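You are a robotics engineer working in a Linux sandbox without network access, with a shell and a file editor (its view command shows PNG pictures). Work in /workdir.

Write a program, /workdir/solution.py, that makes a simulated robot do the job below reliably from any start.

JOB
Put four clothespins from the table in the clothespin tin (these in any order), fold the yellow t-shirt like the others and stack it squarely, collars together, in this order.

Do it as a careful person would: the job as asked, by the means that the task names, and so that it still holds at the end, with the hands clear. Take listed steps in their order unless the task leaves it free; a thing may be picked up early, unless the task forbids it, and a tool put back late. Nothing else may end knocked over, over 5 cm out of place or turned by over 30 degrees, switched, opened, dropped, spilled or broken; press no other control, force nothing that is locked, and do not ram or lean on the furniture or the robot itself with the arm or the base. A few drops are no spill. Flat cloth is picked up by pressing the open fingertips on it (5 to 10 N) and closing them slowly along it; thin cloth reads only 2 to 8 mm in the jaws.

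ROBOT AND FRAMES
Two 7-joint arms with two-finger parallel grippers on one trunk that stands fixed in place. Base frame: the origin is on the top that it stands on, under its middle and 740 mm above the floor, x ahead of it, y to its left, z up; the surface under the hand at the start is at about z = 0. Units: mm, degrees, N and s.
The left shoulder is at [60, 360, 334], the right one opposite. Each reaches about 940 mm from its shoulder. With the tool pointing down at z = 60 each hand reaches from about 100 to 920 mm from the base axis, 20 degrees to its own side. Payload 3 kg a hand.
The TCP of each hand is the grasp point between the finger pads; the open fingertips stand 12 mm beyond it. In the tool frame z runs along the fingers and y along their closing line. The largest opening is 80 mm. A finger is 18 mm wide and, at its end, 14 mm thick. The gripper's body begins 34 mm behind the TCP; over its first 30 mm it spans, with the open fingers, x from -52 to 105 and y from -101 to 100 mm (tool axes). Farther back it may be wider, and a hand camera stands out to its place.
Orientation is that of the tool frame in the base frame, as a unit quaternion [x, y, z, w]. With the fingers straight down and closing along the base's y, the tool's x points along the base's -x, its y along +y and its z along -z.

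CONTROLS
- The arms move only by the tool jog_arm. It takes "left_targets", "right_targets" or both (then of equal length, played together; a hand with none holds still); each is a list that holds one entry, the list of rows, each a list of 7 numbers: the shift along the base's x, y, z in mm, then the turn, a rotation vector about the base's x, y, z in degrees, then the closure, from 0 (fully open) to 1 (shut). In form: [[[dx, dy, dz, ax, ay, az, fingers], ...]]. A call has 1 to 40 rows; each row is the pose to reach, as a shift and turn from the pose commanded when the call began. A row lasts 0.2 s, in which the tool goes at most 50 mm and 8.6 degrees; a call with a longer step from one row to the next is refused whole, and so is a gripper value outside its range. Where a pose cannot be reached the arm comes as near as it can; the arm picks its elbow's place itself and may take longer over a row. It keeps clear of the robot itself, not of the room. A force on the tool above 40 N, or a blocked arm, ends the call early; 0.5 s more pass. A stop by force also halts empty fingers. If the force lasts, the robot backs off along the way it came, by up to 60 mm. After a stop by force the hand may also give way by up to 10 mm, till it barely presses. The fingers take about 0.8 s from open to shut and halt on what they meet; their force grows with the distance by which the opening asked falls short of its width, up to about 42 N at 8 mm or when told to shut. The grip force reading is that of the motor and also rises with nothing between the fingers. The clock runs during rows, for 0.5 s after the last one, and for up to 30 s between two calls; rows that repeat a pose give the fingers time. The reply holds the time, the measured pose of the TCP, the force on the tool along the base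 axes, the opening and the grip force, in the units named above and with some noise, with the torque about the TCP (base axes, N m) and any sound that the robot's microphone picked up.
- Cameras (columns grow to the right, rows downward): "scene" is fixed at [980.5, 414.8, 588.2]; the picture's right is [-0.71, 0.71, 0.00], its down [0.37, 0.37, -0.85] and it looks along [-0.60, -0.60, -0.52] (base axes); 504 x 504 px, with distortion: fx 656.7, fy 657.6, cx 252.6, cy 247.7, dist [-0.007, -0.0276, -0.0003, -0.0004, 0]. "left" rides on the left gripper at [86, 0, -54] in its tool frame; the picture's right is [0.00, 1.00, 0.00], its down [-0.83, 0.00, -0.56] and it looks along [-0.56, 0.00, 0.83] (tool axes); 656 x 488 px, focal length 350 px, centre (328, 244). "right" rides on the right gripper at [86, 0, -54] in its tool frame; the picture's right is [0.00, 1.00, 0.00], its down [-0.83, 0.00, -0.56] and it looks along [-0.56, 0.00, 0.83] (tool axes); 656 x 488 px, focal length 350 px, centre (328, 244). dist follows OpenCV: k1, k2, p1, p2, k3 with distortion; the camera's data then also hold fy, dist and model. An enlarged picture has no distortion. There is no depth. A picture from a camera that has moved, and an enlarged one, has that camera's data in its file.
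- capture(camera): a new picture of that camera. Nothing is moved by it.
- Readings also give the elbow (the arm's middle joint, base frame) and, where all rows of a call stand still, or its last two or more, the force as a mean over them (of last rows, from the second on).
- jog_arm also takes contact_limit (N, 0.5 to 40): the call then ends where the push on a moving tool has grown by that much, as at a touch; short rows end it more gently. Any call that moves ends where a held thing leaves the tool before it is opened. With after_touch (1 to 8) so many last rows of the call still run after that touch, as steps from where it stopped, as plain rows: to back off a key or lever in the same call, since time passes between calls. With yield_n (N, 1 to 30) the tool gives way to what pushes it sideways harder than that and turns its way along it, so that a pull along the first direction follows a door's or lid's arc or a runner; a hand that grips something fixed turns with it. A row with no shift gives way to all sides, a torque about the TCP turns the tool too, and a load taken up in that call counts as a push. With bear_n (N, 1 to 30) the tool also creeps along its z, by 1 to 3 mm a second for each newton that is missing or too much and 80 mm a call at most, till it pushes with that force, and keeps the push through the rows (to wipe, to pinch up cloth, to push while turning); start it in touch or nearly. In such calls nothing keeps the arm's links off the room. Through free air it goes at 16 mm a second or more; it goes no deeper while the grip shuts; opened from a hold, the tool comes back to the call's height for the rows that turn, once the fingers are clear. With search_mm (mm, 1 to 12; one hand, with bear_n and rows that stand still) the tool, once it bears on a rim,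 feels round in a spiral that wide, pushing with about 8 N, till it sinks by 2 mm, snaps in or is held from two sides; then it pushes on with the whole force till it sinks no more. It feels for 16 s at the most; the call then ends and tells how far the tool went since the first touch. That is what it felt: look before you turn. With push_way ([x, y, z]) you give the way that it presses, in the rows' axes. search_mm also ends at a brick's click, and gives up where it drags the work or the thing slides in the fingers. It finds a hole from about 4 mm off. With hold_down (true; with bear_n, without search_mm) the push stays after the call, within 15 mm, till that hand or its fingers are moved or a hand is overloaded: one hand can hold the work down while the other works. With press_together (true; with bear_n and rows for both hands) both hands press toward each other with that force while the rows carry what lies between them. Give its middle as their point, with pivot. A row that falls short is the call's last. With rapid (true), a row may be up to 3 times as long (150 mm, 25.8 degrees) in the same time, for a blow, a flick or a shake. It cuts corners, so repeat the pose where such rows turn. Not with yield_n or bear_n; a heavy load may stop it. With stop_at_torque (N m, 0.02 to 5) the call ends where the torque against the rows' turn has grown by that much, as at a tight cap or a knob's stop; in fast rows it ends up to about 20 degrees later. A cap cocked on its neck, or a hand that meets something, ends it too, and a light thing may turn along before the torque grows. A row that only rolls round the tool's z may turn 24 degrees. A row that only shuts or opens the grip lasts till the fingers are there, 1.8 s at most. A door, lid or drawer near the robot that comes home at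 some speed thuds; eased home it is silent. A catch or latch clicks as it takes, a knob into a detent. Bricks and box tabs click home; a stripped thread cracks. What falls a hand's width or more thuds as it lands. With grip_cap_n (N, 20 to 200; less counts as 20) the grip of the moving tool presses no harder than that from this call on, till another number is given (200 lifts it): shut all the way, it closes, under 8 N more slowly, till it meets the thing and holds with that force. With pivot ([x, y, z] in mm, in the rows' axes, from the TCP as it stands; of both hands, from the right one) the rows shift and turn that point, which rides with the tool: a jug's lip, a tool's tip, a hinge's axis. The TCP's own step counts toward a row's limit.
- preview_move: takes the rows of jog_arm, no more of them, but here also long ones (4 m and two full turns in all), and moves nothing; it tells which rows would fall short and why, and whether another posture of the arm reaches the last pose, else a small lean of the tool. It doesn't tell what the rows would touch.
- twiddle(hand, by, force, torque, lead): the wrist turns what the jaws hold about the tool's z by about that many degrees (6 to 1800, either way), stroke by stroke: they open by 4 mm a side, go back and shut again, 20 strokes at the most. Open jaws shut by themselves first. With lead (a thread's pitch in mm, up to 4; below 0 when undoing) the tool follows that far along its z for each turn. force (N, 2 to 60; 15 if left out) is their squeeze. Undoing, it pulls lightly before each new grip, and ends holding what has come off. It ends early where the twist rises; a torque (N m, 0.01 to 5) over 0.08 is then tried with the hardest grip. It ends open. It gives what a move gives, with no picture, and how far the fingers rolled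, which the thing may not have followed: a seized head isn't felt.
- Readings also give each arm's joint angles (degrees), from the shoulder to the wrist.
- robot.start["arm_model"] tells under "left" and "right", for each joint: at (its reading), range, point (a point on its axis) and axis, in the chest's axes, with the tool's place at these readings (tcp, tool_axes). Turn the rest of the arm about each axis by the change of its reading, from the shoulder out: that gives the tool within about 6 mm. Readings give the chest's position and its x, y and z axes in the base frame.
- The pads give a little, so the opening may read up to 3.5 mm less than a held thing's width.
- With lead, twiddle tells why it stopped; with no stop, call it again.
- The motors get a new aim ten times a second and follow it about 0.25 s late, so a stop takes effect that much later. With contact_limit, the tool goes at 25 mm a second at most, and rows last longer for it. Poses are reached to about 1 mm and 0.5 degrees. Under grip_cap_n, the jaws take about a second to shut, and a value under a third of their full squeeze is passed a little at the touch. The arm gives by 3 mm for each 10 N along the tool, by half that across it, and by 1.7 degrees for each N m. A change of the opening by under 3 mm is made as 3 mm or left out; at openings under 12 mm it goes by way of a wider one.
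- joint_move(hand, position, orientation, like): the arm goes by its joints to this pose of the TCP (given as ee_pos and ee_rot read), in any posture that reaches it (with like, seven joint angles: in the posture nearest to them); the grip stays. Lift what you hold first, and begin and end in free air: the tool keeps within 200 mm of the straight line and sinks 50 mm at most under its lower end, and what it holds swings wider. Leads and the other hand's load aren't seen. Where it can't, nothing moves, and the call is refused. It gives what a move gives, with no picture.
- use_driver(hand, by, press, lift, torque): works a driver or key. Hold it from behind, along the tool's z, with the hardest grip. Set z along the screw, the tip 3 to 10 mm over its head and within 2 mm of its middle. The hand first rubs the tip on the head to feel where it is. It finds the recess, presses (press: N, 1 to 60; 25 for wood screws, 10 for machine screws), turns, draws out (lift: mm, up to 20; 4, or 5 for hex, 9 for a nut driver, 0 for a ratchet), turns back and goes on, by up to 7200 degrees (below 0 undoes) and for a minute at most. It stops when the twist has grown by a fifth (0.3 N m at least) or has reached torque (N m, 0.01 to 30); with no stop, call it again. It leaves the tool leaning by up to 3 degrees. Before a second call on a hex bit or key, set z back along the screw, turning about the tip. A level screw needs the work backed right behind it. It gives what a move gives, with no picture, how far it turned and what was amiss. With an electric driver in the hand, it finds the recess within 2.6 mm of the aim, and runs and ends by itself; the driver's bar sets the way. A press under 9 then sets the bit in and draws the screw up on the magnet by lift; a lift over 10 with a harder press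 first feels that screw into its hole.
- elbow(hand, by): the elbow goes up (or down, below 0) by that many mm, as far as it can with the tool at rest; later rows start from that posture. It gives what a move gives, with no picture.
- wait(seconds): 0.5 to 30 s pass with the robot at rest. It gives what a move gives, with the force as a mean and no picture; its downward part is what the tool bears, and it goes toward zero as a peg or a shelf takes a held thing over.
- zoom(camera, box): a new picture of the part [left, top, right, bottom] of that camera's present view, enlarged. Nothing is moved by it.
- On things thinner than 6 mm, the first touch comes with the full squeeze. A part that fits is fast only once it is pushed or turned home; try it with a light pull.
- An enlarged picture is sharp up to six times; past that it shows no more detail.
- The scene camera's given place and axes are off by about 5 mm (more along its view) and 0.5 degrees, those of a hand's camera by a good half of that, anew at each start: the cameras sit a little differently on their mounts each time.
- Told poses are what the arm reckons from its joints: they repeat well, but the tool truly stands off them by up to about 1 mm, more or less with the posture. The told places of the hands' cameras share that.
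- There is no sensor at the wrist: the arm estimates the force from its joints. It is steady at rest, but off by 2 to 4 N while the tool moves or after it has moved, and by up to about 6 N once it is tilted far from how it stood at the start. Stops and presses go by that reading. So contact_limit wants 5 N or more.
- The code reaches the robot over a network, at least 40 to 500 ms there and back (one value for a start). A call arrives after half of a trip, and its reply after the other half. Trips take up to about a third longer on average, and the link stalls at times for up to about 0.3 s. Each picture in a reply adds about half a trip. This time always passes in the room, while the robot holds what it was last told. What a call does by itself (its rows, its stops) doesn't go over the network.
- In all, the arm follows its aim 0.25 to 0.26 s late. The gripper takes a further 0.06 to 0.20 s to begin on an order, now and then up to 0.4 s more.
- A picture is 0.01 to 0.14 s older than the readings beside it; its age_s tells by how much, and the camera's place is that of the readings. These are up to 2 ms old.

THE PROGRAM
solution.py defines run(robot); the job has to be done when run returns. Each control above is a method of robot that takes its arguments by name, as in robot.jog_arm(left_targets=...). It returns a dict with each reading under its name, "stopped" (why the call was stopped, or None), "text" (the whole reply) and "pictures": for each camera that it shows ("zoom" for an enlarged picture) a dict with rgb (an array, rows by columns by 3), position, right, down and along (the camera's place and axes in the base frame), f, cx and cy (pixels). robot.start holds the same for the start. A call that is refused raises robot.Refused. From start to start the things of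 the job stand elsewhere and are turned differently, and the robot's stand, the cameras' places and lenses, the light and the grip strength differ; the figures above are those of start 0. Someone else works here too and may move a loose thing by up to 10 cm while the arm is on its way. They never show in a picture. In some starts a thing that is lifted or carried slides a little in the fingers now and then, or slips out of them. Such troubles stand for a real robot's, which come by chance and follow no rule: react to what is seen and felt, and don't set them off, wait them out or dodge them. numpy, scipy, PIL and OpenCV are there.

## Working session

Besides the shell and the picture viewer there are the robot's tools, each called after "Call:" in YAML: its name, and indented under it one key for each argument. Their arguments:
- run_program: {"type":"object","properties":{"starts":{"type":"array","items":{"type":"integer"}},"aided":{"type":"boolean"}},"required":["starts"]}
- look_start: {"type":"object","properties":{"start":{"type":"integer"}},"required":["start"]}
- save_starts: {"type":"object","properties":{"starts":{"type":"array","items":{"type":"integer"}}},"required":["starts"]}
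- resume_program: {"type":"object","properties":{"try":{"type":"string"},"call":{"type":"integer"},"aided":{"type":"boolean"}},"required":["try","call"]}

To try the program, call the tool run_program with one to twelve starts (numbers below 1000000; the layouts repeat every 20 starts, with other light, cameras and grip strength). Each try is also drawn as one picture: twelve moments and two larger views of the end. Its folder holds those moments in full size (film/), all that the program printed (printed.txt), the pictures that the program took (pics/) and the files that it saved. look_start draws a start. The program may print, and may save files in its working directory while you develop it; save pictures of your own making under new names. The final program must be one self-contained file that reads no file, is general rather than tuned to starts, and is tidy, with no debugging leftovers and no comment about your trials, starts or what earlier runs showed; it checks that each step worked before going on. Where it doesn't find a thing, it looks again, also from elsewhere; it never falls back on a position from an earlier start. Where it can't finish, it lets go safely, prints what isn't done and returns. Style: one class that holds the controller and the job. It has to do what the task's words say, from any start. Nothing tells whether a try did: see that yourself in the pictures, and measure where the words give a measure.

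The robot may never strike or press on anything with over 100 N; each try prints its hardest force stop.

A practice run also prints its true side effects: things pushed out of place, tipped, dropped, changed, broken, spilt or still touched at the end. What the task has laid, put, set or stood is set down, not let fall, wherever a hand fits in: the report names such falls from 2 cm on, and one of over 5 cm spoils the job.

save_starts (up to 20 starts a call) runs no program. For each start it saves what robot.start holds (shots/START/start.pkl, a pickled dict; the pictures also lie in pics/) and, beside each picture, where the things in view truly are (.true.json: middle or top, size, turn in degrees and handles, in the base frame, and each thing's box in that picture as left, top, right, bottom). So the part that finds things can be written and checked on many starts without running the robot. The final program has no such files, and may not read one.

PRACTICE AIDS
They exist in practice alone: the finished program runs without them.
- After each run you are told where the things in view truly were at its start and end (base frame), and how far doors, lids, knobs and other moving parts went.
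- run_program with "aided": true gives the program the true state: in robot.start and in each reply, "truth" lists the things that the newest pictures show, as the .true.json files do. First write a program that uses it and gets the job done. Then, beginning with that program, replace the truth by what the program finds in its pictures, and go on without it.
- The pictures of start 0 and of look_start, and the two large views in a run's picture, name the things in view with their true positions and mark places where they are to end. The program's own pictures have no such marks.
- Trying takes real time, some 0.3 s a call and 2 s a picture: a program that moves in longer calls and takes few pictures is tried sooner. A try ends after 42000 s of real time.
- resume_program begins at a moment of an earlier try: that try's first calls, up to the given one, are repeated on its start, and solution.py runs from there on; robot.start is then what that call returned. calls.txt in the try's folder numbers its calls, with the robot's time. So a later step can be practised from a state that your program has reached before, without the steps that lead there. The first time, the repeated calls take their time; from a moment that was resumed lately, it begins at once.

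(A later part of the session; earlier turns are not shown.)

Call:
run_program:
  starts: [121,127,129,130,131,138]
  aided: false

```text
start 121: the program ran to its end; ended at 805 s after 307 calls; force stops 0; side effects: none; picture: runs/016_start121/film.png
truly, at the start (base frame, mm): clothespin middle [606.0, -206.0, 8.0], turned -1.0 degrees; clothespin middle [637.0, -244.0, 8.0], turned 4.0 degrees; clothespin middle [605.0, -65.0, 8.0], turned -11.0 degrees; clothespin middle [506.0, -245.0, 8.0], turned 66.0 degrees; yellow t-shirt middle [501.0, 173.0, 34.0], its own corners (two of the hem, then the upper outer ends) [[432.0, 173.0, 2.0], [489.0, 173.0, 1.0], [530.0, 79.0, 1.0], [442.0, 255.0, 5.0]], the middle of its top edge [592.0, 168.0, 2.0], 21% lying open; clothespin tin middle [383.0, -157.0, 25.0], turned 93.0 degrees
truly, at the end (base frame, mm): clothespin middle [396.0, -157.0, 12.0], turned 93.0 degrees; pin tin top [385.0, -159.0, 4.0], turned 93.0 degrees; clothespin middle [376.0, -160.0, 12.0], turned 92.0 degrees; clothespin middle [394.0, -157.0, 28.0], turned 93.0 degrees; clothespin middle [375.0, -157.0, 28.0], turned 93.0 degrees; yellow t-shirt middle [498.0, 532.0, 54.0], its own corners (two of the hem, then the upper outer ends) [[429.0, 455.0, 51.0], [423.0, 515.0, 52.0], [450.0, 603.0, 49.0], [521.0, 549.0, 59.0]], the middle of its top edge [396.0, 479.0, 43.0], 29% lying open; folded blue t-shirt middle [497.0, 525.0, 31.0], turned 114.0 degrees; folded green t-shirt middle [473.0, 513.0, 10.0], turned 113.0 degrees; clothespin tin middle [385.0, -159.0, 25.0], turned 93.0 degrees
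  R[ 480. -380.  270.] w80.0 F[ 0.  2. -1.] j[  5. -17.  -7. 147.  -3.  50. -61.]  
#289 look_at_pile jog_arm real6 t=757.3 8r  L[617. 235. 404.] w34.0 F[ 1.  0. -1.] j[ 3. 13. 10. 89.  1. 94. 13.]  
#290 look_at_pile capture real2 
SHIRT 290 t 757.3 up True rect [566. 239.] 187 [223. 206.] 0.9
PILE 290 [574. 236.] 186
#291 push_pile jog_arm real10 t=761.4 15r  L[590.  90.  50.] w80.0 F[ 0.  0. -1.] j[ 19.  44.  16.  98. -38.  66. -27.]  
#292 push_pile jog_arm real4 t=762.9 4r  L[586. 116.  20.] w80.0 F[ 0.  1. -1.] j[ 18.  45.  15. 101. -39.  62. -27.]  
#293 push_pile jog_arm real254 t=776.1 16r {'contact_limit': 15} L[541. 426.  18.] w80.0 F[ 1. -0. -1.] j[ -4.  32.   2. 126. -43.  45. -29.]  
#294 push_pile jog_arm real11 t=777.0 1r  L[553. 404.  19.] w80.0 F[-0.  0. -1.] j[ -3.  33.   4. 123. -41.  47. -28.]  
#295 push_pile jog_arm real7 t=778.7 4r  L[552. 404. 190.] w80.0 F[ 1.  1. -2.] j[ -4.  11.   7. 126. -31.  63. -41.]  
#296 look_at_pile jog_arm real8 t=781.0 8r  L[542. 522. 404.] w80.0 F[-0.  0. -1.] j[-14.   0.  -3. 105.  -4.  90. -16.]  
#297 look_at_pile capture real2 
SHIRT 297 t 781.0 up True rect [486. 526.] 206 [226. 208.] 0.89
PILE 297 [494. 525.] 205
#298 hover_at_tin jog_arm real15 t=786.3 9r  R[ 353. -383.  125.] w24.0 F[-1.  0. -0.] j[-64. -43.  79. 169.  68.  46. -49.]  
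#299 hover_at_tin capture real2 
#300 hover_at_tin jog_arm real6 t=788.5 2r  R[ 368. -386.   76.] w24.0 F[-0.  2.  0.] j[-84. -35. 100. 164.  77.  36. -58.]  
#301 slide_tin jog_arm real6 t=790.2 1r {'contact_limit': 12} R[ 368. -387.   50.] w24.0 F[-0. -0.  0.] j[-93. -37. 110. 162.  85.  34. -63.]  
#302 slide_tin jog_arm real7 t=791.3 1r  R[ 368. -387.   50.] w2.8 F[ 0. -0.  0.] j[-93. -37. 110. 162.  85.  34. -63.]  
#303 slide_tin jog_arm real30 t=795.4 16r  R[ 426. -152.   50.] w21.7 F[-1.  1. -1.] j[ -82.  -35.  123.  145.   66.   32. -109.]  
#304 slide_tin jog_arm real13 t=799.0 14r  R[ 486. -125.  276.] w21.7 F[-1. -1.  1.] j[-80. -43.  91. 114.  43.  96.  -6.]  
#305 slide_tin capture real2 
#306 withdraw jog_arm real8 t=802.1 8r  L[480. 380. 270.] w80.0 F[ 0.  1. -1.] j[ -3. -17.   1. 147.   0.  50. -63.] R[ 480. -380.  269.] w21.7 F[-0.  1. -1.] j[-63. -32.  59. 145.  33.  58. -88.]  
#307 withdraw joint_move real9 t=804.8 {'hand': 'right', 'position': [479.5, -379.9, 269.4], 'orientation': [-0.503, 0.864, 0.002, 0.001], 'like': [0, -17, 0, 143, 0, 52, -60]} R[ 479. -380.  269.] w21.7 F[ 0.  0. -1.] j[ -0. -17.  -2. 147.  -0.  50. -63.]  
END 804.8

start 127: the program ran to its end; ended at 808 s after 307 calls; force stops 0; side effects: none; picture: runs/016_start127/film.png
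truly, at the start (base frame, mm): clothespin middle [574.0, -52.0, 8.0], turned -33.0 degrees; pin tin top [435.0, -190.0, 4.0], turned 80.0 degrees; clothespin middle [649.0, -157.0, 8.0], turned -2.0 degrees; clothespin middle [626.0, -212.0, 8.0], turned -3.0 degrees; clothespin middle [539.0, -201.0, 8.0], turned 100.0 degrees; yellow t-shirt middle [491.0, 170.0, 34.0], its own corners (two of the hem, then the upper outer ends) [[499.0, 208.0, 2.0], [512.0, 151.0, 2.0], [503.0, 71.0, 1.0], [435.0, 207.0, 1.0]], the middle of its top edge [492.0, 132.0, 54.0], 18% lying open; clothespin tin middle [435.0, -190.0, 25.0], turned 80.0 degrees
truly, at the end (base frame, mm): clothespin middle [472.0, -198.0, 12.0], turned 79.0 degrees; pin tin top [456.0, -195.0, 4.0], turned 80.0 degrees; clothespin middle [449.0, -196.0, 12.0], turned 80.0 degrees; clothespin middle [471.0, -197.0, 28.0], turned 82.0 degrees; clothespin middle [453.0, -194.0, 28.0], turned 82.0 degrees; yellow t-shirt middle [593.0, 26.0, 8.0], its own corners (two of the hem, then the upper outer ends) [[656.0, -232.0, 2.0], [528.0, -10.0, 20.0], [674.0, 228.0, 8.0], [375.0, -56.0, 6.0]], the middle of its top edge [546.0, 138.0, 2.0], 54% lying open; clothespin tin middle [456.0, -195.0, 25.0], turned 80.0 degrees; folded blue t-shirt middle [532.0, 597.0, 31.0], turned 100.0 degrees; folded green t-shirt middle [516.0, 582.0, 10.0], turned 99.0 degrees
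 219. 370.] w5.3 F[ 0. -3. -0.] j[ -8. -28.  25. 138.  12.  68. -81.] R[ 450. -219.  370.] w3.7 F[ 1.  1. -0.] j[ -3. -26.  20. 138.  10.  67. -78.]  
#292 lay jog_arm real88 t=778.6 19r  L[670. 219.  23.] w5.3 F[ 0. -1. -0.] j[ -9.  44.  22. 107. -27.  34. -60.] R[ 670. -219.   22.] w4.0 F[-2.  0. -0.] j[ -4.  43.  17. 107. -21.  33. -64.]  
#293 release jog_arm real40 t=781.2 4r  L[669. 221. 106.] w34.4 F[-0. -1. -2.] j[-12.  34.  26. 110. -22.  41. -63.] R[ 670. -221.  107.] w33.8 F[ 2. -3. -2.] j[ -7.  33.  20. 110. -18.  40. -66.]  
Not done: folding and stacking the shirt (the shirt could not be spread out).
#294 let_go jog_arm real5 t=782.1 1r  L[670. 221. 130.] w34.4 F[-0.  0. -1.] j[-13.  32.  27. 110. -20.  43. -64.] R[ 670. -221.  131.] w33.8 F[-0. -2.  1.] j[ -8.  30.  22. 110. -16.  42. -67.]  
#295 withdraw jog_arm real5 t=784.3 7r  L[479. 380. 270.] w34.4 F[ 0. -1. -0.] j[-26. -19.  23. 147.  10.  51. -70.] R[ 479. -380.  269.] w33.8 F[ 0. -3. -1.] j[-19. -18.  17. 147.   7.  50. -68.]  
#296 look_at_pile jog_arm real6 t=786.9 8r  L[580. 596. 405.] w34.4 F[-0. -0.  0.] j[-37.  12.  17.  90.  -9.  94. -19.]  
#297 look_at_pile capture real2 
PILE 297 [532. 596.] 191
#298 hover_at_tin jog_arm real8 t=790.0 9r  R[ 358. -393.  126.] w24.8 F[ 1. -2. -1.] j[-26. -16.  27. 174.  19.  22. -20.]  
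#299 hover_at_tin capture real2 
#300 hover_at_tin jog_arm real6 t=792.2 2r  R[ 366. -393.   76.] w24.8 F[-2. -2.  1.] j[-37.  -0.  31. 172.  -1.   9.  -6.]  
#301 slide_tin jog_arm real7 t=794.1 1r {'contact_limit': 12} R[ 366. -394.   50.] w24.8 F[ 1. -2.  1.] j[-27.   8.  12. 169. -30.   3.  14.]  
#302 slide_tin jog_arm real7 t=795.4 1r  R[ 366. -394.   50.] w2.8 F[ 1. -2.  1.] j[-27.   8.  12. 169. -30.   3.  14.]  
#303 slide_tin jog_arm real25 t=799.2 14r  R[ 498. -194.   50.] w21.7 F[-1. -3.  0.] j[-18.  26.  33. 140. -39.  23. -31.]  
#304 slide_tin jog_arm real10 t=802.6 13r  R[ 544. -157.  277.] w21.7 F[ 0. -4. -0.] j[-20.  17.  44. 108.  -2.  81.  25.]  
#305 slide_tin capture real3 
#306 withdraw jog_arm real11 t=805.9 8r  L[480. 380. 269.] w34.4 F[ 1. -2. -1.] j[-27. -19.  25. 147.  10.  50. -70.] R[ 480. -380.  270.] w21.7 F[ 0. -3. -0.] j[-31. -20.  28. 147.  12.  51. -72.]  
#307 withdraw joint_move real5 t=807.8 {'hand': 'right', 'position': [479.8, -380.4, 269.5], 'orientation': [-0.502, 0.865, -0.002, 0.001], 'like': [0, -17, 0, 143, 0, 52, -60]} R[ 480. -380.  269.] w21.7 F[ 0. -3. -0.] j[ -1. -17.  -2. 147.  -1.  50. -62.]  
END 807.8

start 129: the program ran to its end; ended at 537 s after 188 calls; force stops 0; side effects: none; picture: runs/016_start129/film.png
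truly, at the start (base frame, mm): clothespin middle [662.0, -247.0, 8.0], turned 8.0 degrees; pin tin top [389.0, -211.0, 4.0], turned 69.0 degrees; clothespin middle [574.0, -68.0, 8.0], turned -10.0 degrees; clothespin middle [534.0, -166.0, 8.0], turned 99.0 degrees; clothespin middle [649.0, -167.0, 8.0], turned 14.0 degrees; yellow t-shirt middle [499.0, 170.0, 34.0], its own corners (two of the hem, then the upper outer ends) [[491.0, 132.0, 2.0], [478.0, 189.0, 2.0], [487.0, 269.0, 1.0], [555.0, 133.0, 1.0]], the middle of its top edge [498.0, 208.0, 54.0], 18% lying open; clothespin tin middle [389.0, -211.0, 25.0], turned 69.0 degrees; folded blue t-shirt middle [499.0, 510.0, 31.0], turned 60.0 degrees; folded green t-shirt middle [490.0, 507.0, 10.0], turned 57.0 degrees
truly, at the end (base frame, mm): clothespin middle [403.0, -218.0, 12.0], turned 69.0 degrees; pin tin top [397.0, -215.0, 4.0], turned 69.0 degrees; clothespin middle [368.0, -202.0, 12.0], turned 69.0 degrees; clothespin middle [406.0, -219.0, 28.0], turned 69.0 degrees; clothespin middle [385.0, -211.0, 12.0], turned 70.0 degrees; yellow t-shirt middle [505.0, 512.0, 54.0], its own corners (two of the hem, then the upper outer ends) [[426.0, 529.0, 51.0], [450.0, 560.0, 50.0], [477.0, 509.0, 51.0], [492.0, 558.0, 57.0]], the middle of its top edge [401.0, 557.0, 36.0], 29% lying open; folded blue t-shirt middle [511.0, 509.0, 31.0], turned 58.0 degrees; folded green t-shirt middle [494.0, 510.0, 10.0], turned 57.0 degrees; clothespin tin middle [397.0, -215.0, 25.0], turned 69.0 degrees
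arm real5 t=480.4 1r  R[576. 126.  19.] w80.0 F[ 2. -0.  3.] j[30. 53. 11. 90. 36. 36. 75.]  
#169 push_pile jog_arm real5 t=482.2 4r  R[575. 124. 190.] w80.0 F[ 1. -1. -0.] j[31. 34.  9. 95. 33. 48. 83.]  
#170 withdraw jog_arm real11 t=486.7 17r  R[ 480. -380.  270.] w80.0 F[ 0. -2.  0.] j[ -0. -17.  -3. 147.  -1.  50. -62.]  
#171 look_at_pile jog_arm real7 t=489.3 8r  L[573. 246. 405.] w33.9 F[-1.  1. -1.] j[-26.   5.  39. 101.   0.  91.  13.]  
#172 look_at_pile capture real3 
SHIRT 172 t 489.3 up True rect [519. 247.] 203 [222. 193.] 0.94
PILE 172 [525. 250.] 201
#173 push_pile jog_arm real17 t=493.7 13r  L[577. 113.  50.] w79.8 F[-0. -1.  1.] j[ -2.  50.  38.  98. -47.  76. -11.]  
#174 push_pile jog_arm real6 t=495.5 4r  L[568. 137.  20.] w79.8 F[ 1. -1. -0.] j[ -3.  50.  36. 102. -49.  72.  -9.]  
#175 push_pile jog_arm real299 t=508.7 15r {'contact_limit': 15} L[449. 417.  18.] w79.8 F[ 1. -2.  1.] j[ -31.   23.   23.  148. -108.   32.  -25.]  
#176 push_pile jog_arm real6 t=509.9 1r  L[436. 395.  20.] w79.8 F[0. 1. 1.] j[ -29.   22.   24.  151. -106.   34.  -24.]  
#177 push_pile jog_arm real5 t=511.7 4r  L[438. 394. 191.] w79.8 F[-0.  0. -1.] j[-23. -18.  22. 165. -49.  25. -76.]  
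#178 look_at_pile jog_arm real9 t=515.7 15r  L[549. 510. 403.] w79.8 F[ 1. -2. -0.] j[-34.   1.  19. 104.  -4.  90. -15.]  
#179 look_at_pile capture real2 
SHIRT 179 t 515.7 up True rect [498. 518.] 152 [225. 196.] 0.93
PILE 179 [504. 515.] 149
#180 hover_at_tin jog_arm real7 t=519.2 9r  R[ 360. -383.  125.] w24.0 F[ 1. -0.  1.] j[ -9. -15.   6. 174.   4.  21.  -8.]  
#181 hover_at_tin capture real2 
#182 hover_at_tin jog_arm real8 t=521.9 2r  R[ 369. -383.   76.] w24.0 F[ 1.  0. -1.] j[-10.   0.   6. 171.   0.   9.  -7.]  
#183 slide_tin jog_arm real7 t=523.9 1r {'contact_limit': 12} R[ 368. -384.   50.] w24.0 F[ 1. -1.  1.] j[ -8.   7.   2. 170.  -6.   2.  -3.]  
#184 slide_tin jog_arm real8 t=525.4 1r  R[ 368. -384.   50.] w2.4 F[ 1. -1.  1.] j[ -8.   7.   2. 170.  -6.   2.  -3.]  
#185 slide_tin jog_arm real30 t=529.5 13r  R[ 436. -229.   50.] w22.4 F[ 1. -1.  0.] j[ -2.  15.  16. 154. -22.  12. -34.]  
#186 slide_tin jog_arm real13 t=532.8 12r  R[ 486. -185.  275.] w22.4 F[ 1. -0.  1.] j[ -8.   3.  28. 122.   7.  79.  17.]  
#187 slide_tin capture real3 
#188 withdraw jog_arm real13 t=536.8 8r  L[480. 380. 270.] w79.8 F[-0.  1.  0.] j[-24. -18.  21. 147.   8.  51. -69.] R[ 480. -381.  270.] w22.4 F[-1. -1.  1.] j[-16. -18.  12. 147.   5.  50. -67.]  
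END 536.8

start 130: the program ran to its end; ended at 564 s after 244 calls; force stops 3, the hardest at 83 N; side effects: none; picture: runs/016_start130/film.png
truly, at the start (base frame, mm): clothespin middle [638.0, -160.0, 8.0], turned -14.0 degrees; pin tin top [388.0, -138.0, 4.0], turned 64.0 degrees; clothespin middle [646.0, -63.0, 8.0], turned -12.0 degrees; clothespin middle [629.0, -228.0, 8.0], turned -13.0 degrees; clothespin middle [532.0, -125.0, 8.0], turned 77.0 degrees; yellow t-shirt middle [501.0, 173.0, 34.0], its own corners (two of the hem, then the upper outer ends) [[432.0, 173.0, 2.0], [489.0, 173.0, 1.0], [530.0, 79.0, 1.0], [442.0, 255.0, 5.0]], the middle of its top edge [592.0, 168.0, 2.0], 21% lying open; clothespin tin middle [388.0, -138.0, 25.0], turned 64.0 degrees; folded blue t-shirt middle [577.0, 472.0, 31.0], turned 101.0 degrees
truly, at the end (base frame, mm): clothespin middle [405.0, -144.0, 12.0], turned 65.0 degrees; pin tin top [391.0, -140.0, 4.0], turned 66.0 degrees; clothespin middle [382.0, -137.0, 12.0], turned 66.0 degrees; clothespin middle [404.0, -144.0, 28.0], turned 64.0 degrees; clothespin middle [387.0, -137.0, 28.0], turned 65.0 degrees; yellow t-shirt middle [581.0, 479.0, 54.0], its own corners (two of the hem, then the upper outer ends) [[503.0, 435.0, 51.0], [496.0, 492.0, 50.0], [565.0, 531.0, 50.0], [576.0, 453.0, 47.0]], the middle of its top edge [475.0, 469.0, 40.0], 27% lying open; folded blue t-shirt middle [591.0, 478.0, 31.0], turned 99.0 degrees; folded green t-shirt middle [566.0, 462.0, 10.0], turned 98.0 degrees; clothespin tin middle [391.0, -140.0, 25.0], turned 66.0 degrees
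 so far: 3, the hardest at 83 N
#230 push_pile jog_arm real3 t=540.1 1r  L[603. 341.  18.] w79.9 F[-2.  2. -2.] j[-18.  41.  27. 114. -59.  57. -27.]  stops so far: 3, the hardest at 83 N
#231 push_pile jog_arm real4 t=541.5 4r  L[603. 341. 190.] w79.9 F[-1.  2. -1.] j[-25.  20.  37. 118. -44.  67. -42.]  stops so far: 3, the hardest at 83 N
#232 look_at_pile jog_arm real7 t=544.1 10r  L[626. 471. 405.] w79.9 F[-1.  1. -1.] j[-32.  15.  26.  87.  -8.  95.  -6.]  stops so far: 3, the hardest at 83 N
#233 look_at_pile capture real1 
SHIRT 233 t 544.1 up True rect [574. 475.] 187 [217. 190.] 0.93
PILE 233 [580. 474.] 189
#234 hover_at_tin jog_arm real11 t=547.1 9r  R[ 354. -379.  125.] w24.1 F[-1.  0.  2.] j[-35. -19.  42. 174.  33.  24. -25.]  stops so far: 3, the hardest at 83 N
#235 hover_at_tin capture real1 
#236 hover_at_tin jog_arm real6 t=548.8 2r  R[ 368. -381.   76.] w24.1 F[-2.  0.  2.] j[-54.  -0.  50. 172.   1.   9.  -4.]  stops so far: 3, the hardest at 83 N
#237 slide_tin jog_arm real7 t=550.4 1r {'contact_limit': 12} R[ 369. -381.   50.] w24.1 F[-1.  2.  1.] j[-39.   9.  23. 168. -42.   5.  26.]  stops so far: 3, the hardest at 83 N
#238 slide_tin jog_arm real6 t=551.4 1r  R[ 368. -382.   50.] w2.6 F[-1.  2.  0.] j[-39.   9.  23. 168. -43.   5.  26.]  stops so far: 3, the hardest at 83 N
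#239 slide_tin jog_arm real28 t=554.9 13r  R[ 430. -157.   50.] w21.8 F[-2.  1. -1.] j[-23.  25.  42. 147. -51.  22.   0.]  stops so far: 3, the hardest at 83 N
#240 slide_tin jog_arm real8 t=557.7 11r  R[ 486. -110.  276.] w21.8 F[1. 0. 2.] j[-36.  16.  66. 116.  -2.  78.  33.]  stops so far: 3, the hardest at 83 N
#241 slide_tin capture real1 
#242 withdraw jog_arm real10 t=560.6 9r  L[480. 381. 270.] w79.9 F[-1. -0. -0.] j[-30. -19.  27. 147.  11.  51. -71.] R[ 480. -380.  270.] w21.8 F[-0.  1. -1.] j[-44. -22.  41. 146.  18.  53. -77.]  stops so far: 3, the hardest at 83 N
#243 withdraw joint_move real5 t=562.2 {'hand': 'left', 'position': [479.8, 381.0, 270.4], 'orientation': [0.499, 0.866, 0.0, -0.001], 'like': [0, -17, 0, 143, 0, 52, -60]} L[480. 381. 271.] w79.9 F[-1.  0.  1.] j[ -1. -17.  -2. 147.  -1.  50. -62.]  stops so far: 3, the hardest at 83 N
#244 withdraw joint_move real7 t=564.2 {'hand': 'right', 'position': [480.5, -380.2, 270.0], 'orientation': [-0.501, 0.866, 0.002, -0.002], 'like': [0, -17, 0, 143, 0, 52, -60]} R[ 480. -380.  270.] w21.8 F[-1.  0. -0.] j[ -1. -17.  -2. 147.  -1.  50. -62.]  stops so far: 3, the hardest at 83 N
END 564.2

start 131: the program ran to its end; ended at 468 s after 178 calls; force stops 0; side effects: none; picture: runs/016_start131/film.png
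truly, at the start (base frame, mm): clothespin middle [624.0, -225.0, 8.0], turned -13.0 degrees; pin tin top [413.0, -118.0, 4.0], turned 93.0 degrees; clothespin middle [660.0, -161.0, 8.0], turned 1.0 degrees; clothespin middle [641.0, -76.0, 8.0], turned 15.0 degrees; clothespin middle [531.0, -114.0, 8.0], turned 57.0 degrees; yellow t-shirt middle [489.0, 167.0, 34.0], its own corners (two of the hem, then the upper outer ends) [[558.0, 167.0, 2.0], [501.0, 167.0, 1.0], [460.0, 261.0, 1.0], [548.0, 85.0, 5.0]], the middle of its top edge [398.0, 172.0, 2.0], 21% lying open; clothespin tin middle [413.0, -118.0, 25.0], turned 93.0 degrees; folded blue t-shirt middle [551.0, 457.0, 31.0], turned 75.0 degrees
truly, at the end (base frame, mm): clothespin middle [429.0, -117.0, 12.0], turned 90.0 degrees; pin tin top [416.0, -117.0, 4.0], turned 90.0 degrees; clothespin middle [405.0, -118.0, 12.0], turned 90.0 degrees; clothespin middle [425.0, -119.0, 28.0], turned 89.0 degrees; clothespin middle [405.0, -117.0, 28.0], turned 90.0 degrees; yellow t-shirt middle [562.0, 451.0, 53.0], its own corners (two of the hem, then the upper outer ends) [[488.0, 440.0, 51.0], [497.0, 503.0, 52.0], [574.0, 518.0, 51.0], [512.0, 404.0, 51.0]], the middle of its top edge [454.0, 480.0, 30.0], 29% lying open; folded blue t-shirt middle [571.0, 457.0, 31.0], turned 74.0 degrees; folded green t-shirt middle [542.0, 459.0, 10.0], turned 72.0 degrees; clothespin tin middle [416.0, -117.0, 25.0], turned 90.0 degrees
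rm real15 t=414.5 18r  R[ 480. -380.  271.] w77.7 F[-0.  2.  0.] j[  3. -17.  -6. 147.  -2.  50. -62.]  
#160 look_at_pile jog_arm real9 t=417.1 8r  L[605. 245. 404.] w33.9 F[ 0. -1.  2.] j[ 2. 10.  9. 93.  2. 93. 12.]  
#161 look_at_pile capture real3 
SHIRT 161 t 417.1 up True rect [561. 247.] 191 [232. 201.] 0.9
PILE 161 [561. 248.] 190
#162 push_pile jog_arm real14 t=421.7 15r  L[585. 104.  49.] w80.0 F[0. 0. 2.] j[ 18.  43.  16. 100. -36.  66. -25.]  
#163 push_pile jog_arm real6 t=423.5 4r  L[581. 129.  19.] w80.0 F[ 1. -1.  0.] j[ 17.  44.  14. 103. -38.  61. -25.]  
#164 push_pile jog_arm real413 t=433.6 12r {'contact_limit': 15} L[526. 353.  19.] w80.0 F[ 1. -2.  3.] j[  4.  27.   1. 136. -71.  32. -34.]  
#165 push_pile jog_arm real10 t=434.8 1r  L[519. 328.  19.] w80.0 F[ 3. -2.  0.] j[  6.  27.   2. 136. -69.  34. -32.]  
#166 push_pile jog_arm real7 t=436.5 4r  L[519. 328. 190.] w80.0 F[ 0. -1.  1.] j[  4.  -0.   8. 143. -45.  45. -59.]  
#167 look_at_pile jog_arm real15 t=440.2 14r  L[601. 455. 406.] w80.0 F[ 2. -1. -1.] j[-6.  9. -3. 94. -2. 93. -9.]  
#168 look_at_pile capture real3 
SHIRT 168 t 440.2 up True rect [554. 458.] 166 [232. 202.] 0.9
PILE 168 [555. 459.] 165
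#169 hover_at_tin jog_arm real23 t=446.2 9r  R[ 354. -378.  126.] w23.9 F[ 0.  1. -0.] j[-63. -45.  80. 169.  69.  48. -49.]  
#170 hover_at_tin capture real3 
#171 hover_at_tin jog_arm real8 t=448.9 2r  R[ 366. -382.   75.] w23.9 F[-2.  1.  1.] j[-82. -38.  99. 164.  79.  38. -55.]  
#172 slide_tin jog_arm real6 t=450.9 1r {'contact_limit': 12} R[ 365. -383.   50.] w23.9 F[0. 1. 2.] j[-90. -39. 109. 162.  87.  37. -60.]  
#173 slide_tin jog_arm real9 t=452.2 1r  R[ 364. -383.   50.] w2.6 F[-0.  1.  1.] j[-90. -39. 109. 162.  87.  37. -61.]  
#174 slide_tin jog_arm real27 t=456.6 16r  R[ 456. -113.   50.] w21.6 F[-2.  0.  1.] j[ -83.  -42.  123.  137.   66.   38. -102.]  
#175 slide_tin jog_arm real14 t=460.4 14r  R[501. -82. 276.] w21.6 F[-1.  0. -0.] j[-84. -45.  96. 107.  46.  98.  -2.]  
#176 slide_tin capture real3 
#177 withdraw jog_arm real13 t=464.4 8r  L[480. 380. 270.] w80.0 F[3. 0. 1.] j[ -1. -17.  -2. 148.  -1.  50. -62.] R[ 480. -381.  269.] w21.6 F[ 0.  1. -0.] j[-65. -34.  60. 145.  34.  58. -89.]  
#178 withdraw joint_move real12 t=467.4 {'hand': 'right', 'position': [479.9, -381.0, 269.2], 'orientation': [-0.501, 0.865, 0.002, 0.0], 'like': [0, -17, 0, 143, 0, 52, -60]} R[ 480. -381.  269.] w21.6 F[0. 0. 2.] j[ -1. -17.  -2. 147.  -1.  50. -62.]  
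END 467.4

start 138: the program ran to its end; ended at 564 s after 223 calls; force stops 0; side effects: none; picture: runs/016_start138/film.png
truly, at the start (base frame, mm): clothespin middle [651.0, -229.0, 8.0], turned 1.0 degrees; pin tin top [390.0, -162.0, 4.0], turned 123.0 degrees; clothespin middle [561.0, -196.0, 8.0], turned 89.0 degrees; clothespin middle [662.0, -181.0, 8.0], turned -5.0 degrees; clothespin middle [632.0, -89.0, 8.0], turned 19.0 degrees; yellow t-shirt middle [491.0, 170.0, 34.0], its own corners (two of the hem, then the upper outer ends) [[499.0, 208.0, 2.0], [512.0, 151.0, 2.0], [503.0, 71.0, 1.0], [435.0, 207.0, 1.0]], the middle of its top edge [492.0, 132.0, 54.0], 18% lying open; folded blue t-shirt middle [509.0, 458.0, 31.0], turned 114.0 degrees; folded green t-shirt middle [501.0, 452.0, 10.0], turned 112.0 degrees; clothespin tin middle [390.0, -162.0, 25.0], turned 123.0 degrees
truly, at the end (base frame, mm): clothespin middle [405.0, -156.0, 12.0], turned 122.0 degrees; pin tin top [393.0, -162.0, 4.0], turned 123.0 degrees; clothespin middle [388.0, -167.0, 12.0], turned 123.0 degrees; clothespin middle [406.0, -156.0, 28.0], turned 123.0 degrees; clothespin middle [388.0, -169.0, 28.0], turned 123.0 degrees; yellow t-shirt middle [514.0, 463.0, 53.0], its own corners (two of the hem, then the upper outer ends) [[451.0, 406.0, 50.0], [434.0, 449.0, 59.0], [513.0, 418.0, 62.0], [470.0, 426.0, 65.0]], the middle of its top edge [409.0, 426.0, 45.0], 28% lying open; folded blue t-shirt middle [511.0, 461.0, 31.0], turned 111.0 degrees; folded green t-shirt middle [500.0, 456.0, 10.0], turned 111.0 degrees; clothespin tin middle [393.0, -162.0, 25.0], turned 123.0 degrees
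#207 push_pile jog_arm real74 t=530.0 9r {'contact_limit': 15} L[594. 263.  20.] w79.6 F[2. 0. 1.] j[  8.  40.   8. 110. -36.  56. -26.] stopped in row 5 (left hand): the force on the tool changed by as much as was asked; the commanded pose now lies on the row's line, as far along as the tool got stopped in row 5 (left hand): the force on the tool changed by as much as was asked; the commanded pose now lies on the row's line, as far along as the tool got
#208 push_pile jog_arm real4 t=530.9 1r  L[599. 246.  18.] w79.6 F[ 1. -1. -1.] j[  9.  41.   9. 107. -35.  58. -25.]  
#209 push_pile jog_arm real124 t=536.6 6r {'contact_limit': 15} L[555. 363.  19.] w79.6 F[ 1. -2.  1.] j[  2.  33.   4. 123. -39.  47. -28.]  
#210 push_pile jog_arm real4 t=537.5 1r  L[566. 340.  19.] w79.6 F[ 1.  0. -0.] j[  3.  35.   5. 119. -37.  50. -27.]  
#211 push_pile jog_arm real3 t=539.0 4r  L[564. 340. 190.] w79.6 F[ 1. -1.  2.] j[  2.  14.   9. 122. -29.  66. -38.]  
#212 look_at_pile jog_arm real6 t=541.5 9r  L[558. 459. 405.] w79.6 F[2. 0. 1.] j[ -8.   1.  -2. 104.  -3.  90. -10.]  
#213 look_at_pile capture real2 
SHIRT 213 t 541.5 up True rect [505. 462.] 202 [225. 204.] 0.91
PILE 213 [510. 465.] 202
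#214 hover_at_tin jog_arm real7 t=544.5 9r  R[ 357. -385.  125.] w24.5 F[ 1. -1.  1.] j[-26. -17.  28. 174.  20.  22. -18.]  
#215 hover_at_tin capture real2 
#216 hover_at_tin jog_arm real5 t=546.4 2r  R[ 367. -383.   77.] w24.5 F[ 1. -0.  1.] j[-36.  -0.  32. 172.   2.   9.  -5.]  
#217 slide_tin jog_arm real4 t=548.1 1r {'contact_limit': 12} R[ 368. -382.   49.] w24.5 F[ 1. -0.  2.] j[-26.   8.  13. 169. -31.   4.  18.]  
#218 slide_tin jog_arm real4 t=549.4 1r  R[ 368. -382.   49.] w2.7 F[ 1. -0.  1.] j[-26.   8.  13. 169. -31.   3.  18.]  
#219 slide_tin jog_arm real25 t=554.3 20r  R[ 425. -137.   50.] w21.8 F[-0. -1. -1.] j[-19.  25.  42. 146. -50.  22. -55.]  
#220 slide_tin jog_arm real9 t=558.6 18r  R[ 487. -128.  276.] w21.8 F[-1. -1. -1.] j[-32.  11.  60. 118.   2.  78.  28.]  
#221 slide_tin capture real1 
#222 withdraw jog_arm real10 t=561.6 8r  L[480. 380. 270.] w79.6 F[ 1. -2.  1.] j[ -1. -17.  -2. 147.  -0.  50. -63.] R[ 480. -380.  271.] w21.8 F[ 0. -1. -0.] j[-38. -21.  34. 147.  15.  52. -74.]  
#223 withdraw joint_move real6 t=563.5 {'hand': 'right', 'position': [479.7, -380.1, 270.6], 'orientation': [-0.5, 0.866, 0.0, -0.001], 'like': [0, -17, 0, 143, 0, 52, -60]} R[ 480. -380.  270.] w21.8 F[-1.  1.  3.] j[ -1. -17.  -2. 147.  -1.  50. -62.]  
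END 563.5
```

```bash
cd /workdir; cp dev/job.py dev/job_v5.py; for k in 121 127 129 130 131 138; do echo "=== $k"; grep -v "^#" runs/016_start$k/printed.txt | grep -v "^PIN" | cut -c1-150; done
```

```text
=== 121
SHIRT 59 t 92.5 up True rect [494. 177.] 221 [162. 236.] 0.78
HEM 59 (array([414., 169.]), np.float64(34.0)) -0.15 [ 271. 1156. 1138.] area 29788
SHIRT 66 t 115.8 up True rect [575.  52.] 183 [223. 296.] 0.81
SHIRT 71 t 131.1 up True rect [562. -12.] 180 [196. 356.] 0.78
SHIRT 76 t 147.0 up True rect [561.   3.] 186 [220. 388.] 0.75
SHIRT 85 t 169.8 up False rect [553.  -6.] 179 [292. 518.] 0.63
SHIRT 97 t 200.8 up True rect [538. -35.] 176 [324. 459.] 0.71
HEM 97 (array([381.,  -3.]), np.float64(-5.0)) 1.09 [97.  6. 24.] area 105332
SHIRT 106 t 226.2 up False rect [480. -59.] 171 [401. 246.] 0.83
SHIRT 116 t 264.9 up False rect [459. -14.] 180 [418. 456.] 0.72
HEM 116 (array([254.,  -7.]), np.float64(2.0)) 1.04 [15. 11.  6.] area 137144
MIDDLE [254.  -6.] 3.2
REACH left 92 [150. 159. 162. 163. 164. 163. 164. 163. 163. 163. 171. 178. 185. 188. 195. 201. 191. 152.]
SHIRT 123 t 285.1 up False rect [457. -66.] 181 [419. 350.] 0.76
REACH right 83 [ 96.  97.  96. 101. 102. 103. 102. 102. 102. 101. 101. 100.  99.  98.  99.  98.  97.  96.]
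SHIRT 130 t 303.7 up False rect [450.   3.] 181 [430. 192.] 0.93
SHIRT 137 t 324.0 up True rect [276.   9.] 189 [211. 200.] 0.91
NEAT True
PILE 139 [494. 522.] 207
PILE 146 [542.  55.] 190
SHIRT 149 t 366.9 up True rect [278.   7.] 188 [209. 201.] 0.91
NEAT True
SHIRT 156 t 386.5 up True rect [539.  60.] 187 [187. 204.] 0.94
NEAT False
STACK False (array([-2.,  6.]), np.float64(2.3699498176574707))
The shirt does not lie as it should; folding it anew.
SHIRT 159 t 393.3 up True rect [535.  60.] 188 [201. 211.] 0.93
SHIRT 167 t 416.4 up True rect [352.  20.] 146 [159. 166.] 0.76
PILE 169 [601.  71.] 194
PILE 180 [576. 243.] 185
PILE 187 [498. 524.] 205
SHIRT 190 t 477.3 up True rect [343.  16.] 146 [169. 178.] 0.77
HEM 190 (array([309., 119.]), np.float64(-33.0)) -0.26 [ 278.  199. 1146.] area 23004
SHIRT 197 t 500.4 up False rect [558.  17.] 189 [175. 357.] 0.71
SHIRT 202 t 516.2 up False rect [581.  10.] 184 [178. 396.] 0.67
SHIRT 212 t 540.5 up False rect [568.  17.] 179 [274. 518.] 0.59
SHIRT 222 t 566.1 up False rect [546.  -1.] 173 [333. 438.] 0.72
HEM 222 (array([382.,  26.]), np.float64(-8.0)) 1.08 [102.   9.  28.] area 104840
SHIRT 232 t 594.5 up False rect [485.   1.] 178 [432. 419.] 0.77
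HEM 232 (array([269.,   3.]), np.float64(1.0)) 1.08 [-6.  3. 13.] area 138736
MIDDLE [269.   2.] 2.6
REACH left 92 [159. 158. 156. 155. 156. 157. 156. 157. 156. 155. 154. 153. 154. 163. 170. 178. 185. 186.]
SHIRT 239 t 614.9 up False rect [487. -51.] 181 [436. 326.] 0.78
REACH right 90 [91. 92. 91. 92. 92. 91. 92. 91. 92. 93. 94. 93. 94. 94. 95. 96. 95. 94.]
SHIRT 246 t 633.4 up False rect [482.  23.] 184 [447. 206.] 0.86
SHIRT 253 t 653.4 up True rect [324.   6.] 189 [224. 198.] 0.91
NEAT True
PILE 255 [497. 525.] 206
PILE 262 [600.  55.] 191
SHIRT 265 t 695.2 up True rect [324.   7.] 189 [224. 197.] 0.9
NEAT True
SHIRT 273 t 717.4 up True rect [592.  57.] 192 [223. 206.] 0.9
NEAT True
STACK True (array([-7.,  4.]), np.float64(-0.6490936279296875))
SHIRT 275 t 718.6 up True rect [591.  58.] 192 [224. 206.] 0.89
PILE 275 [599.  55.] 191
SHIRT 290 t 757.3 up True rect [566. 239.] 187 [223. 206.] 0.9
PILE 290 [574. 236.] 186
SHIRT 297 t 781.0 up True rect [486. 526.] 206 [226. 208.] 0.89
PILE 297 [494. 525.] 205
END 804.8
=== 127
SHIRT 82 t 141.1 up False rect [494. 164.] 137 [206. 170.] 0.81
HEM 82 (array([592., 181.]), np.float64(-138.0)) -0.22 [ 268.  208. 1155.] area 28292
SHIRT 89 t 163.4 up False rect [568.  58.] 180 [188. 264.] 0.87
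SHIRT 94 t 179.0 up False rect [552. -27.] 183 [146. 339.] 0.75
SHIRT 99 t 195.5 up False rect [560.   6.] 188 [162. 370.] 0.77
SHIRT 109 t 223.9 up False rect [592. -23.] 182 [241. 512.] 0.63
SHIRT 118 t 249.5 up False rect [536.   5.] 182 [309. 399.] 0.54
HEM 118 (array([530., 204.]), np.float64(-89.0)) 0.49 [206. 126. 205.] area 66000
SHIRT 123 t 266.2 up False rect [556.  52.] 187 [158. 287.] 0.8
SHIRT 128 t 281.6 up False rect [565. -20.] 184 [152. 359.] 0.81
SHIRT 133 t 298.2 up True rect [578.   5.] 166 [208. 376.] 0.69
SHIRT 143 t 324.6 up False rect [564.  -9.] 179 [267. 515.] 0.61
SHIRT 153 t 349.0 up True rect [533. -19.] 188 [374. 416.] 0.69
HEM 153 (array([347.,   4.]), np.float64(3.0)) 0.97 [76. 22. 28.] area 107040
SHIRT 164 t 383.9 up False rect [494. -51.] 172 [380. 272.] 0.83
SHIRT 174 t 418.3 up False rect [467.   3.] 178 [441. 381.] 0.82
HEM 174 (array([246.,  16.]), np.float64(-3.0)) 1.04 [-16.   8.  15.] area 137808
MIDDLE [246.  15.] -1.4
REACH left 92 [160. 161. 159. 160. 160. 159. 159. 157. 156. 154. 155. 153. 154. 160. 167. 173. 178. 180.]
SHIRT 181 t 438.9 up False rect [465. -38.] 178 [439. 296.] 0.83
REACH right 91 [90. 91. 89. 90. 90. 91. 91. 92. 92. 93. 91. 91. 92. 94. 97. 97. 98. 98.]
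SHIRT 188 t 456.8 up False rect [465.   7.] 180 [446. 198.] 0.92
SHIRT 195 t 479.1 up True rect [300.   3.] 182 [239. 201.] 0.9
NEAT True
PILE 197 [528. 590.] 193
PILE 206 [603.  16.] 182
SHIRT 209 t 529.5 up True rect [300.   3.] 182 [238. 201.] 0.9
NEAT True
SHIRT 217 t 552.6 up True rect [599.  19.] 183 [230. 216.] 0.89
NEAT False
STACK False (array([-4.,  4.]), np.float64(-0.5242877006530762))
The shirt does not lie as it should; folding it anew.
SHIRT 220 t 558.4 up True rect [602.  17.] 180 [244. 218.] 0.89
SHIRT 227 t 581.1 up True rect [328.  20.] 169 [181. 170.] 0.77
PILE 229 [605.  16.] 182
PILE 240 [590. 237.] 184
PILE 251 [531. 595.] 191
SHIRT 254 t 659.0 up True rect [319.  10.] 162 [197. 178.] 0.77
HEM 254 (array([407.,  63.]), np.float64(-116.0)) -0.2 [ 276.  196. 1147.] area 27204
SHIRT 261 t 682.4 up True rect [572.  38.] 172 [163. 323.] 0.73
SHIRT 266 t 698.5 up True rect [568. -24.] 180 [212. 344.] 0.75
SHIRT 271 t 717.1 up True rect [569.  25.] 180 [222. 330.] 0.7
SHIRT 276 t 734.6 up True rect [565.  -7.] 191 [200. 383.] 0.74
SHIRT 286 t 760.1 up False rect [558.  13.] 180 [300. 490.] 0.69
Not done: folding and stacking the shirt (the shirt could not be spread out).
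PILE 297 [532. 596.] 191
END 807.8
=== 129
SHIRT 59 t 112.0 up False rect [498. 179.] 137 [199. 177.] 0.78
HEM 59 (array([472.,  74.]), np.float64(39.0)) -0.24 [ 252.  154. 1173.] area 27336
SHIRT 66 t 137.3 up False rect [567.  24.] 191 [172. 348.] 0.76
SHIRT 71 t 155.7 up True rect [559. -18.] 180 [186. 340.] 0.72
SHIRT 76 t 174.2 up True rect [573.   7.] 185 [170. 389.] 0.76
SHIRT 86 t 201.8 up False rect [608.  -4.] 179 [182. 520.] 0.58
SHIRT 96 t 236.6 up True rect [550.  13.] 202 [402. 402.] 0.74
HEM 96 (array([ 583., -189.]), np.float64(107.0)) 0.89 [26. 34. 12.] area 119636
SHIRT 107 t 275.1 up False rect [491.  11.] 177 [418. 399.] 0.76
HEM 107 (array([281.,  12.]), np.float64(-3.0)) 0.97 [ 7. 22.  9.] area 127508
SHIRT 115 t 301.4 up False rect [483.  -1.] 179 [425. 460.] 0.72
HEM 115 (array([272.,  -1.]), np.float64(0.0)) 1.11 [4. 2. 9.] area 139988
MIDDLE [272.  -2.] 1.5
REACH left 92 [157. 157. 156. 156. 153. 155. 154. 153. 153. 153. 154. 189. 207. 222. 214. 201. 189. 172.]
SHIRT 122 t 323.0 up False rect [483. -63.] 180 [430. 338.] 0.76
REACH right 85 [ 89.  89.  90.  90.  91.  93.  94.  96.  97.  99.  98. 100.  99.  98.  98.  99.  99.  98.]
SHIRT 129 t 344.0 up False rect [483.  12.] 181 [433. 192.] 0.92
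SHIRT 142 t 384.3 up True rect [317.   8.] 178 [219. 187.] 0.93
NEAT True
PILE 144 [502. 510.] 151
PILE 151 [597.   7.] 180
SHIRT 154 t 431.2 up True rect [317.   8.] 178 [218. 187.] 0.92
NEAT True
SHIRT 161 t 453.4 up True rect [590.   6.] 182 [218. 193.] 0.96
NEAT True
STACK True (array([-7., -1.]), np.float64(-2.436648368835449))
SHIRT 163 t 455.4 up True rect [590.   6.] 183 [219. 193.] 0.96
PILE 163 [597.   7.] 180
SHIRT 172 t 489.3 up True rect [519. 247.] 203 [222. 193.] 0.94
PILE 172 [525. 250.] 201
SHIRT 179 t 515.7 up True rect [498. 518.] 152 [225. 196.] 0.93
PILE 179 [504. 515.] 149
END 536.8
=== 130
SHIRT 68 t 93.9 up True rect [494. 175.] 221 [161. 236.] 0.78
HEM 68 (array([413., 167.]), np.float64(34.0)) -0.15 [ 271. 1156. 1138.] area 29508
SHIRT 75 t 116.1 up True rect [556.  53.] 193 [203. 288.] 0.79
SHIRT 80 t 130.7 up True rect [543. -22.] 171 [212. 357.] 0.82
SHIRT 90 t 152.3 up False rect [541.  -7.] 180 [305. 484.] 0.65
SHIRT 99 t 175.3 up True rect [535.  38.] 179 [345. 444.] 0.71
HEM 99 (array([372.,  15.]), np.float64(4.0)) 1.09 [88.  6. 23.] area 108468
SHIRT 110 t 204.2 up False rect [487. -45.] 171 [396. 274.] 0.79
SHIRT 120 t 237.1 up False rect [ 457. -122.] 217 [417. 401.] 0.71
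HEM 120 (array([ 312., -263.]), np.float64(39.0)) 0.73 [20. 43. 26.] area 118112
Spreading the shirt: a move fell short: stopped in row 17 (right hand): the force on the tool passed its limit at 52 N (the readings are from after th
SHIRT 125 t 250.3 up False rect [ 459. -122.] 218 [416. 401.] 0.71
HEM 125 (array([ 313., -263.]), np.float64(39.0)) 0.74 [19. 43. 27.] area 118176
Spreading the shirt: a move fell short: stopped in row 16 (right hand): the force on the tool passed its limit at 83 N (the readings are from after th
SHIRT 131 t 265.2 up False rect [ 458. -121.] 217 [416. 401.] 0.71
HEM 131 (array([ 313., -263.]), np.float64(39.0)) 0.72 [19. 46. 26.] area 118428
Spreading the shirt: a move fell short: stopped in row 16 (right hand): the force on the tool passed its limit at 41 N (the readings are from after th
SHIRT 136 t 278.3 up False rect [ 458. -121.] 217 [416. 401.] 0.71
HEM 136 (array([ 313., -263.]), np.float64(39.0)) 0.73 [19. 45. 27.] area 118108
SHIRT 141 t 293.6 up False rect [551. 115.] 180 [190. 150.] 0.8
SHIRT 146 t 310.3 up False rect [560.   6.] 175 [163. 400.] 0.79
SHIRT 155 t 330.8 up False rect [536.   6.] 180 [306. 526.] 0.62
SHIRT 166 t 357.8 up False rect [538. -15.] 172 [334. 473.] 0.69
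HEM 166 (array([373.,   3.]), np.float64(-6.0)) 1.1 [89.  6. 20.] area 108448
SHIRT 175 t 382.7 up False rect [484.  13.] 180 [436. 406.] 0.78
HEM 175 (array([264.,   1.]), np.float64(1.0)) 1.07 [-8.  5.  6.] area 137824
MIDDLE [264.   1.] 0.8
REACH left 92 [159. 161. 161. 160. 160. 162. 161. 161. 161. 161. 162. 162. 172. 181. 189. 199. 211. 206.]
SHIRT 182 t 401.9 up False rect [483. -47.] 180 [438. 286.] 0.85
REACH right 91 [91. 91. 92. 92. 92. 92. 93. 93. 93. 93. 92. 92. 92. 90. 89. 91. 91. 88.]
SHIRT 189 t 418.7 up False rect [482.   3.] 182 [439. 187.] 0.95
SHIRT 196 t 436.8 up True rect [324.  -0.] 184 [217. 186.] 0.94
NEAT True
PILE 198 [577. 470.] 191
PILE 205 [602.  24.] 185
SHIRT 208 t 475.2 up True rect [322.  -0.] 184 [219. 186.] 0.93
NEAT True
SHIRT 215 t 493.5 up True rect [596.  25.] 183 [215. 188.] 0.94
NEAT True
STACK True (array([-6.,  1.]), np.float64(1.5940263271331787))
SHIRT 217 t 494.4 up True rect [596.  25.] 183 [215. 188.] 0.93
PILE 217 [602.  24.] 185
SHIRT 226 t 522.8 up True rect [593. 241.] 176 [217. 190.] 0.93
PILE 226 [599. 240.] 178
SHIRT 233 t 544.1 up True rect [574. 475.] 187 [217. 190.] 0.93
PILE 233 [580. 474.] 189
END 564.2
=== 131
SHIRT 68 t 126.0 up True rect [496. 162.] 222 [165. 239.] 0.78
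HEM 68 (array([584., 171.]), np.float64(-146.0)) -0.13 [ 270.  245. 1139.] area 30708
SHIRT 75 t 150.3 up True rect [558.  37.] 180 [236. 302.] 0.65
SHIRT 80 t 168.1 up True rect [560.  -1.] 195 [218. 377.] 0.76
SHIRT 89 t 193.9 up True rect [546.  -7.] 181 [316. 526.] 0.62
SHIRT 99 t 218.7 up False rect [534.  10.] 184 [334. 500.] 0.68
HEM 99 (array([369.,   7.]), np.float64(3.0)) 1.07 [84.  5. 18.] area 114372
SHIRT 108 t 247.2 up False rect [489.  -2.] 181 [440. 404.] 0.79
HEM 108 (array([269.,   0.]), np.float64(2.0)) 1.07 [-6. 12. 15.] area 139696
MIDDLE [269.   0.] -0.8
REACH left 92 [162. 160. 161. 161. 159. 159. 160. 162. 162. 163. 163. 169. 177. 186. 194. 200. 207. 203.]
SHIRT 116 t 270.4 up False rect [479. -54.] 178 [445. 279.] 0.84
REACH right 97 [86. 86. 87. 87. 87. 87. 88. 86. 86. 87. 85. 85. 85. 86. 84. 84. 83. 83.]
SHIRT 123 t 289.9 up False rect [484. -12.] 180 [444. 188.] 0.95
SHIRT 130 t 312.3 up True rect [315. -13.] 180 [242. 194.] 0.89
NEAT True
PILE 132 [553. 455.] 165
PILE 139 [604.  -7.] 182
SHIRT 142 t 358.1 up True rect [315. -13.] 180 [242. 194.] 0.89
NEAT True
SHIRT 150 t 382.1 up True rect [604.  -9.] 184 [233. 202.] 0.9
NEAT True
STACK True (array([-0., -2.]), np.float64(-1.4611189365386963))
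SHIRT 152 t 384.0 up True rect [604.  -9.] 184 [233. 201.] 0.9
PILE 152 [604.  -7.] 182
SHIRT 161 t 417.1 up True rect [561. 247.] 191 [232. 201.] 0.9
PILE 161 [561. 248.] 190
SHIRT 168 t 440.2 up True rect [554. 458.] 166 [232. 202.] 0.9
PILE 168 [555. 459.] 165
END 467.4
=== 138
SHIRT 59 t 98.1 up False rect [496. 168.] 136 [205. 169.] 0.82
HEM 59 (array([594., 184.]), np.float64(-138.0)) -0.21 [ 269.  205. 1154.] area 28384
SHIRT 66 t 119.9 up False rect [569.  57.] 178 [189. 275.] 0.82
SHIRT 71 t 134.1 up False rect [538. -37.] 180 [152. 306.] 0.71
SHIRT 76 t 154.1 up False rect [564.  27.] 182 [136. 333.] 0.8
SHIRT 81 t 168.4 up False rect [548. -16.] 185 [166. 356.] 0.77
SHIRT 92 t 196.3 up False rect [586.  -3.] 178 [229. 508.] 0.63
SHIRT 101 t 222.2 up False rect [548.   6.] 185 [314. 405.] 0.58
HEM 101 (array([542., 201.]), np.float64(-91.0)) 0.57 [207. 126. 188.] area 73804
SHIRT 106 t 238.9 up True rect [566.  52.] 180 [188. 280.] 0.79
SHIRT 111 t 255.0 up True rect [535. -28.] 169 [204. 335.] 0.76
SHIRT 116 t 270.0 up True rect [566.  11.] 176 [218. 370.] 0.81
SHIRT 126 t 295.1 up True rect [549.  -6.] 180 [290. 504.] 0.62
SHIRT 136 t 320.2 up False rect [515.   5.] 180 [345. 460.] 0.72
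HEM 136 (array([349.,  15.]), np.float64(-4.0)) 1.1 [76.  6. 27.] area 114060
SHIRT 146 t 348.7 up False rect [487.  19.] 178 [436. 409.] 0.77
HEM 146 (array([268.,  10.]), np.float64(-2.0)) 1.09 [-9.  4. 15.] area 137784
MIDDLE [268.  10.] -3.2
REACH left 92 [162. 159. 158. 157. 158. 160. 161. 162. 161. 161. 161. 182. 211. 218. 225. 227. 221. 176.]
SHIRT 153 t 368.9 up False rect [477. -41.] 175 [448. 271.] 0.86
REACH right 90 [88. 91. 92. 93. 94. 95. 97. 96. 96. 96. 95. 94. 93. 92. 91. 90. 90. 90.]
SHIRT 160 t 387.5 up False rect [479.  -1.] 175 [444. 190.] 0.93
SHIRT 167 t 407.4 up True rect [323.   5.] 169 [223. 193.] 0.93
NEAT True
PILE 169 [510. 459.] 205
PILE 180 [603. -43.] 170
SHIRT 183 t 457.5 up True rect [323.   5.] 169 [223. 193.] 0.94
NEAT True
SHIRT 191 t 479.7 up True rect [597. -44.] 170 [222. 204.] 0.93
NEAT True
STACK True (array([-5., -1.]), np.float64(0.0288848876953125))
SHIRT 193 t 481.0 up True rect [596. -44.] 170 [222. 203.] 0.93
PILE 193 [602. -43.] 170
SHIRT 202 t 513.5 up True rect [585. 235.] 190 [223. 204.] 0.92
PILE 202 [590. 237.] 190
SHIRT 213 t 541.5 up True rect [505. 462.] 202 [225. 204.] 0.91
PILE 213 [510. 465.] 202
END 563.5
```

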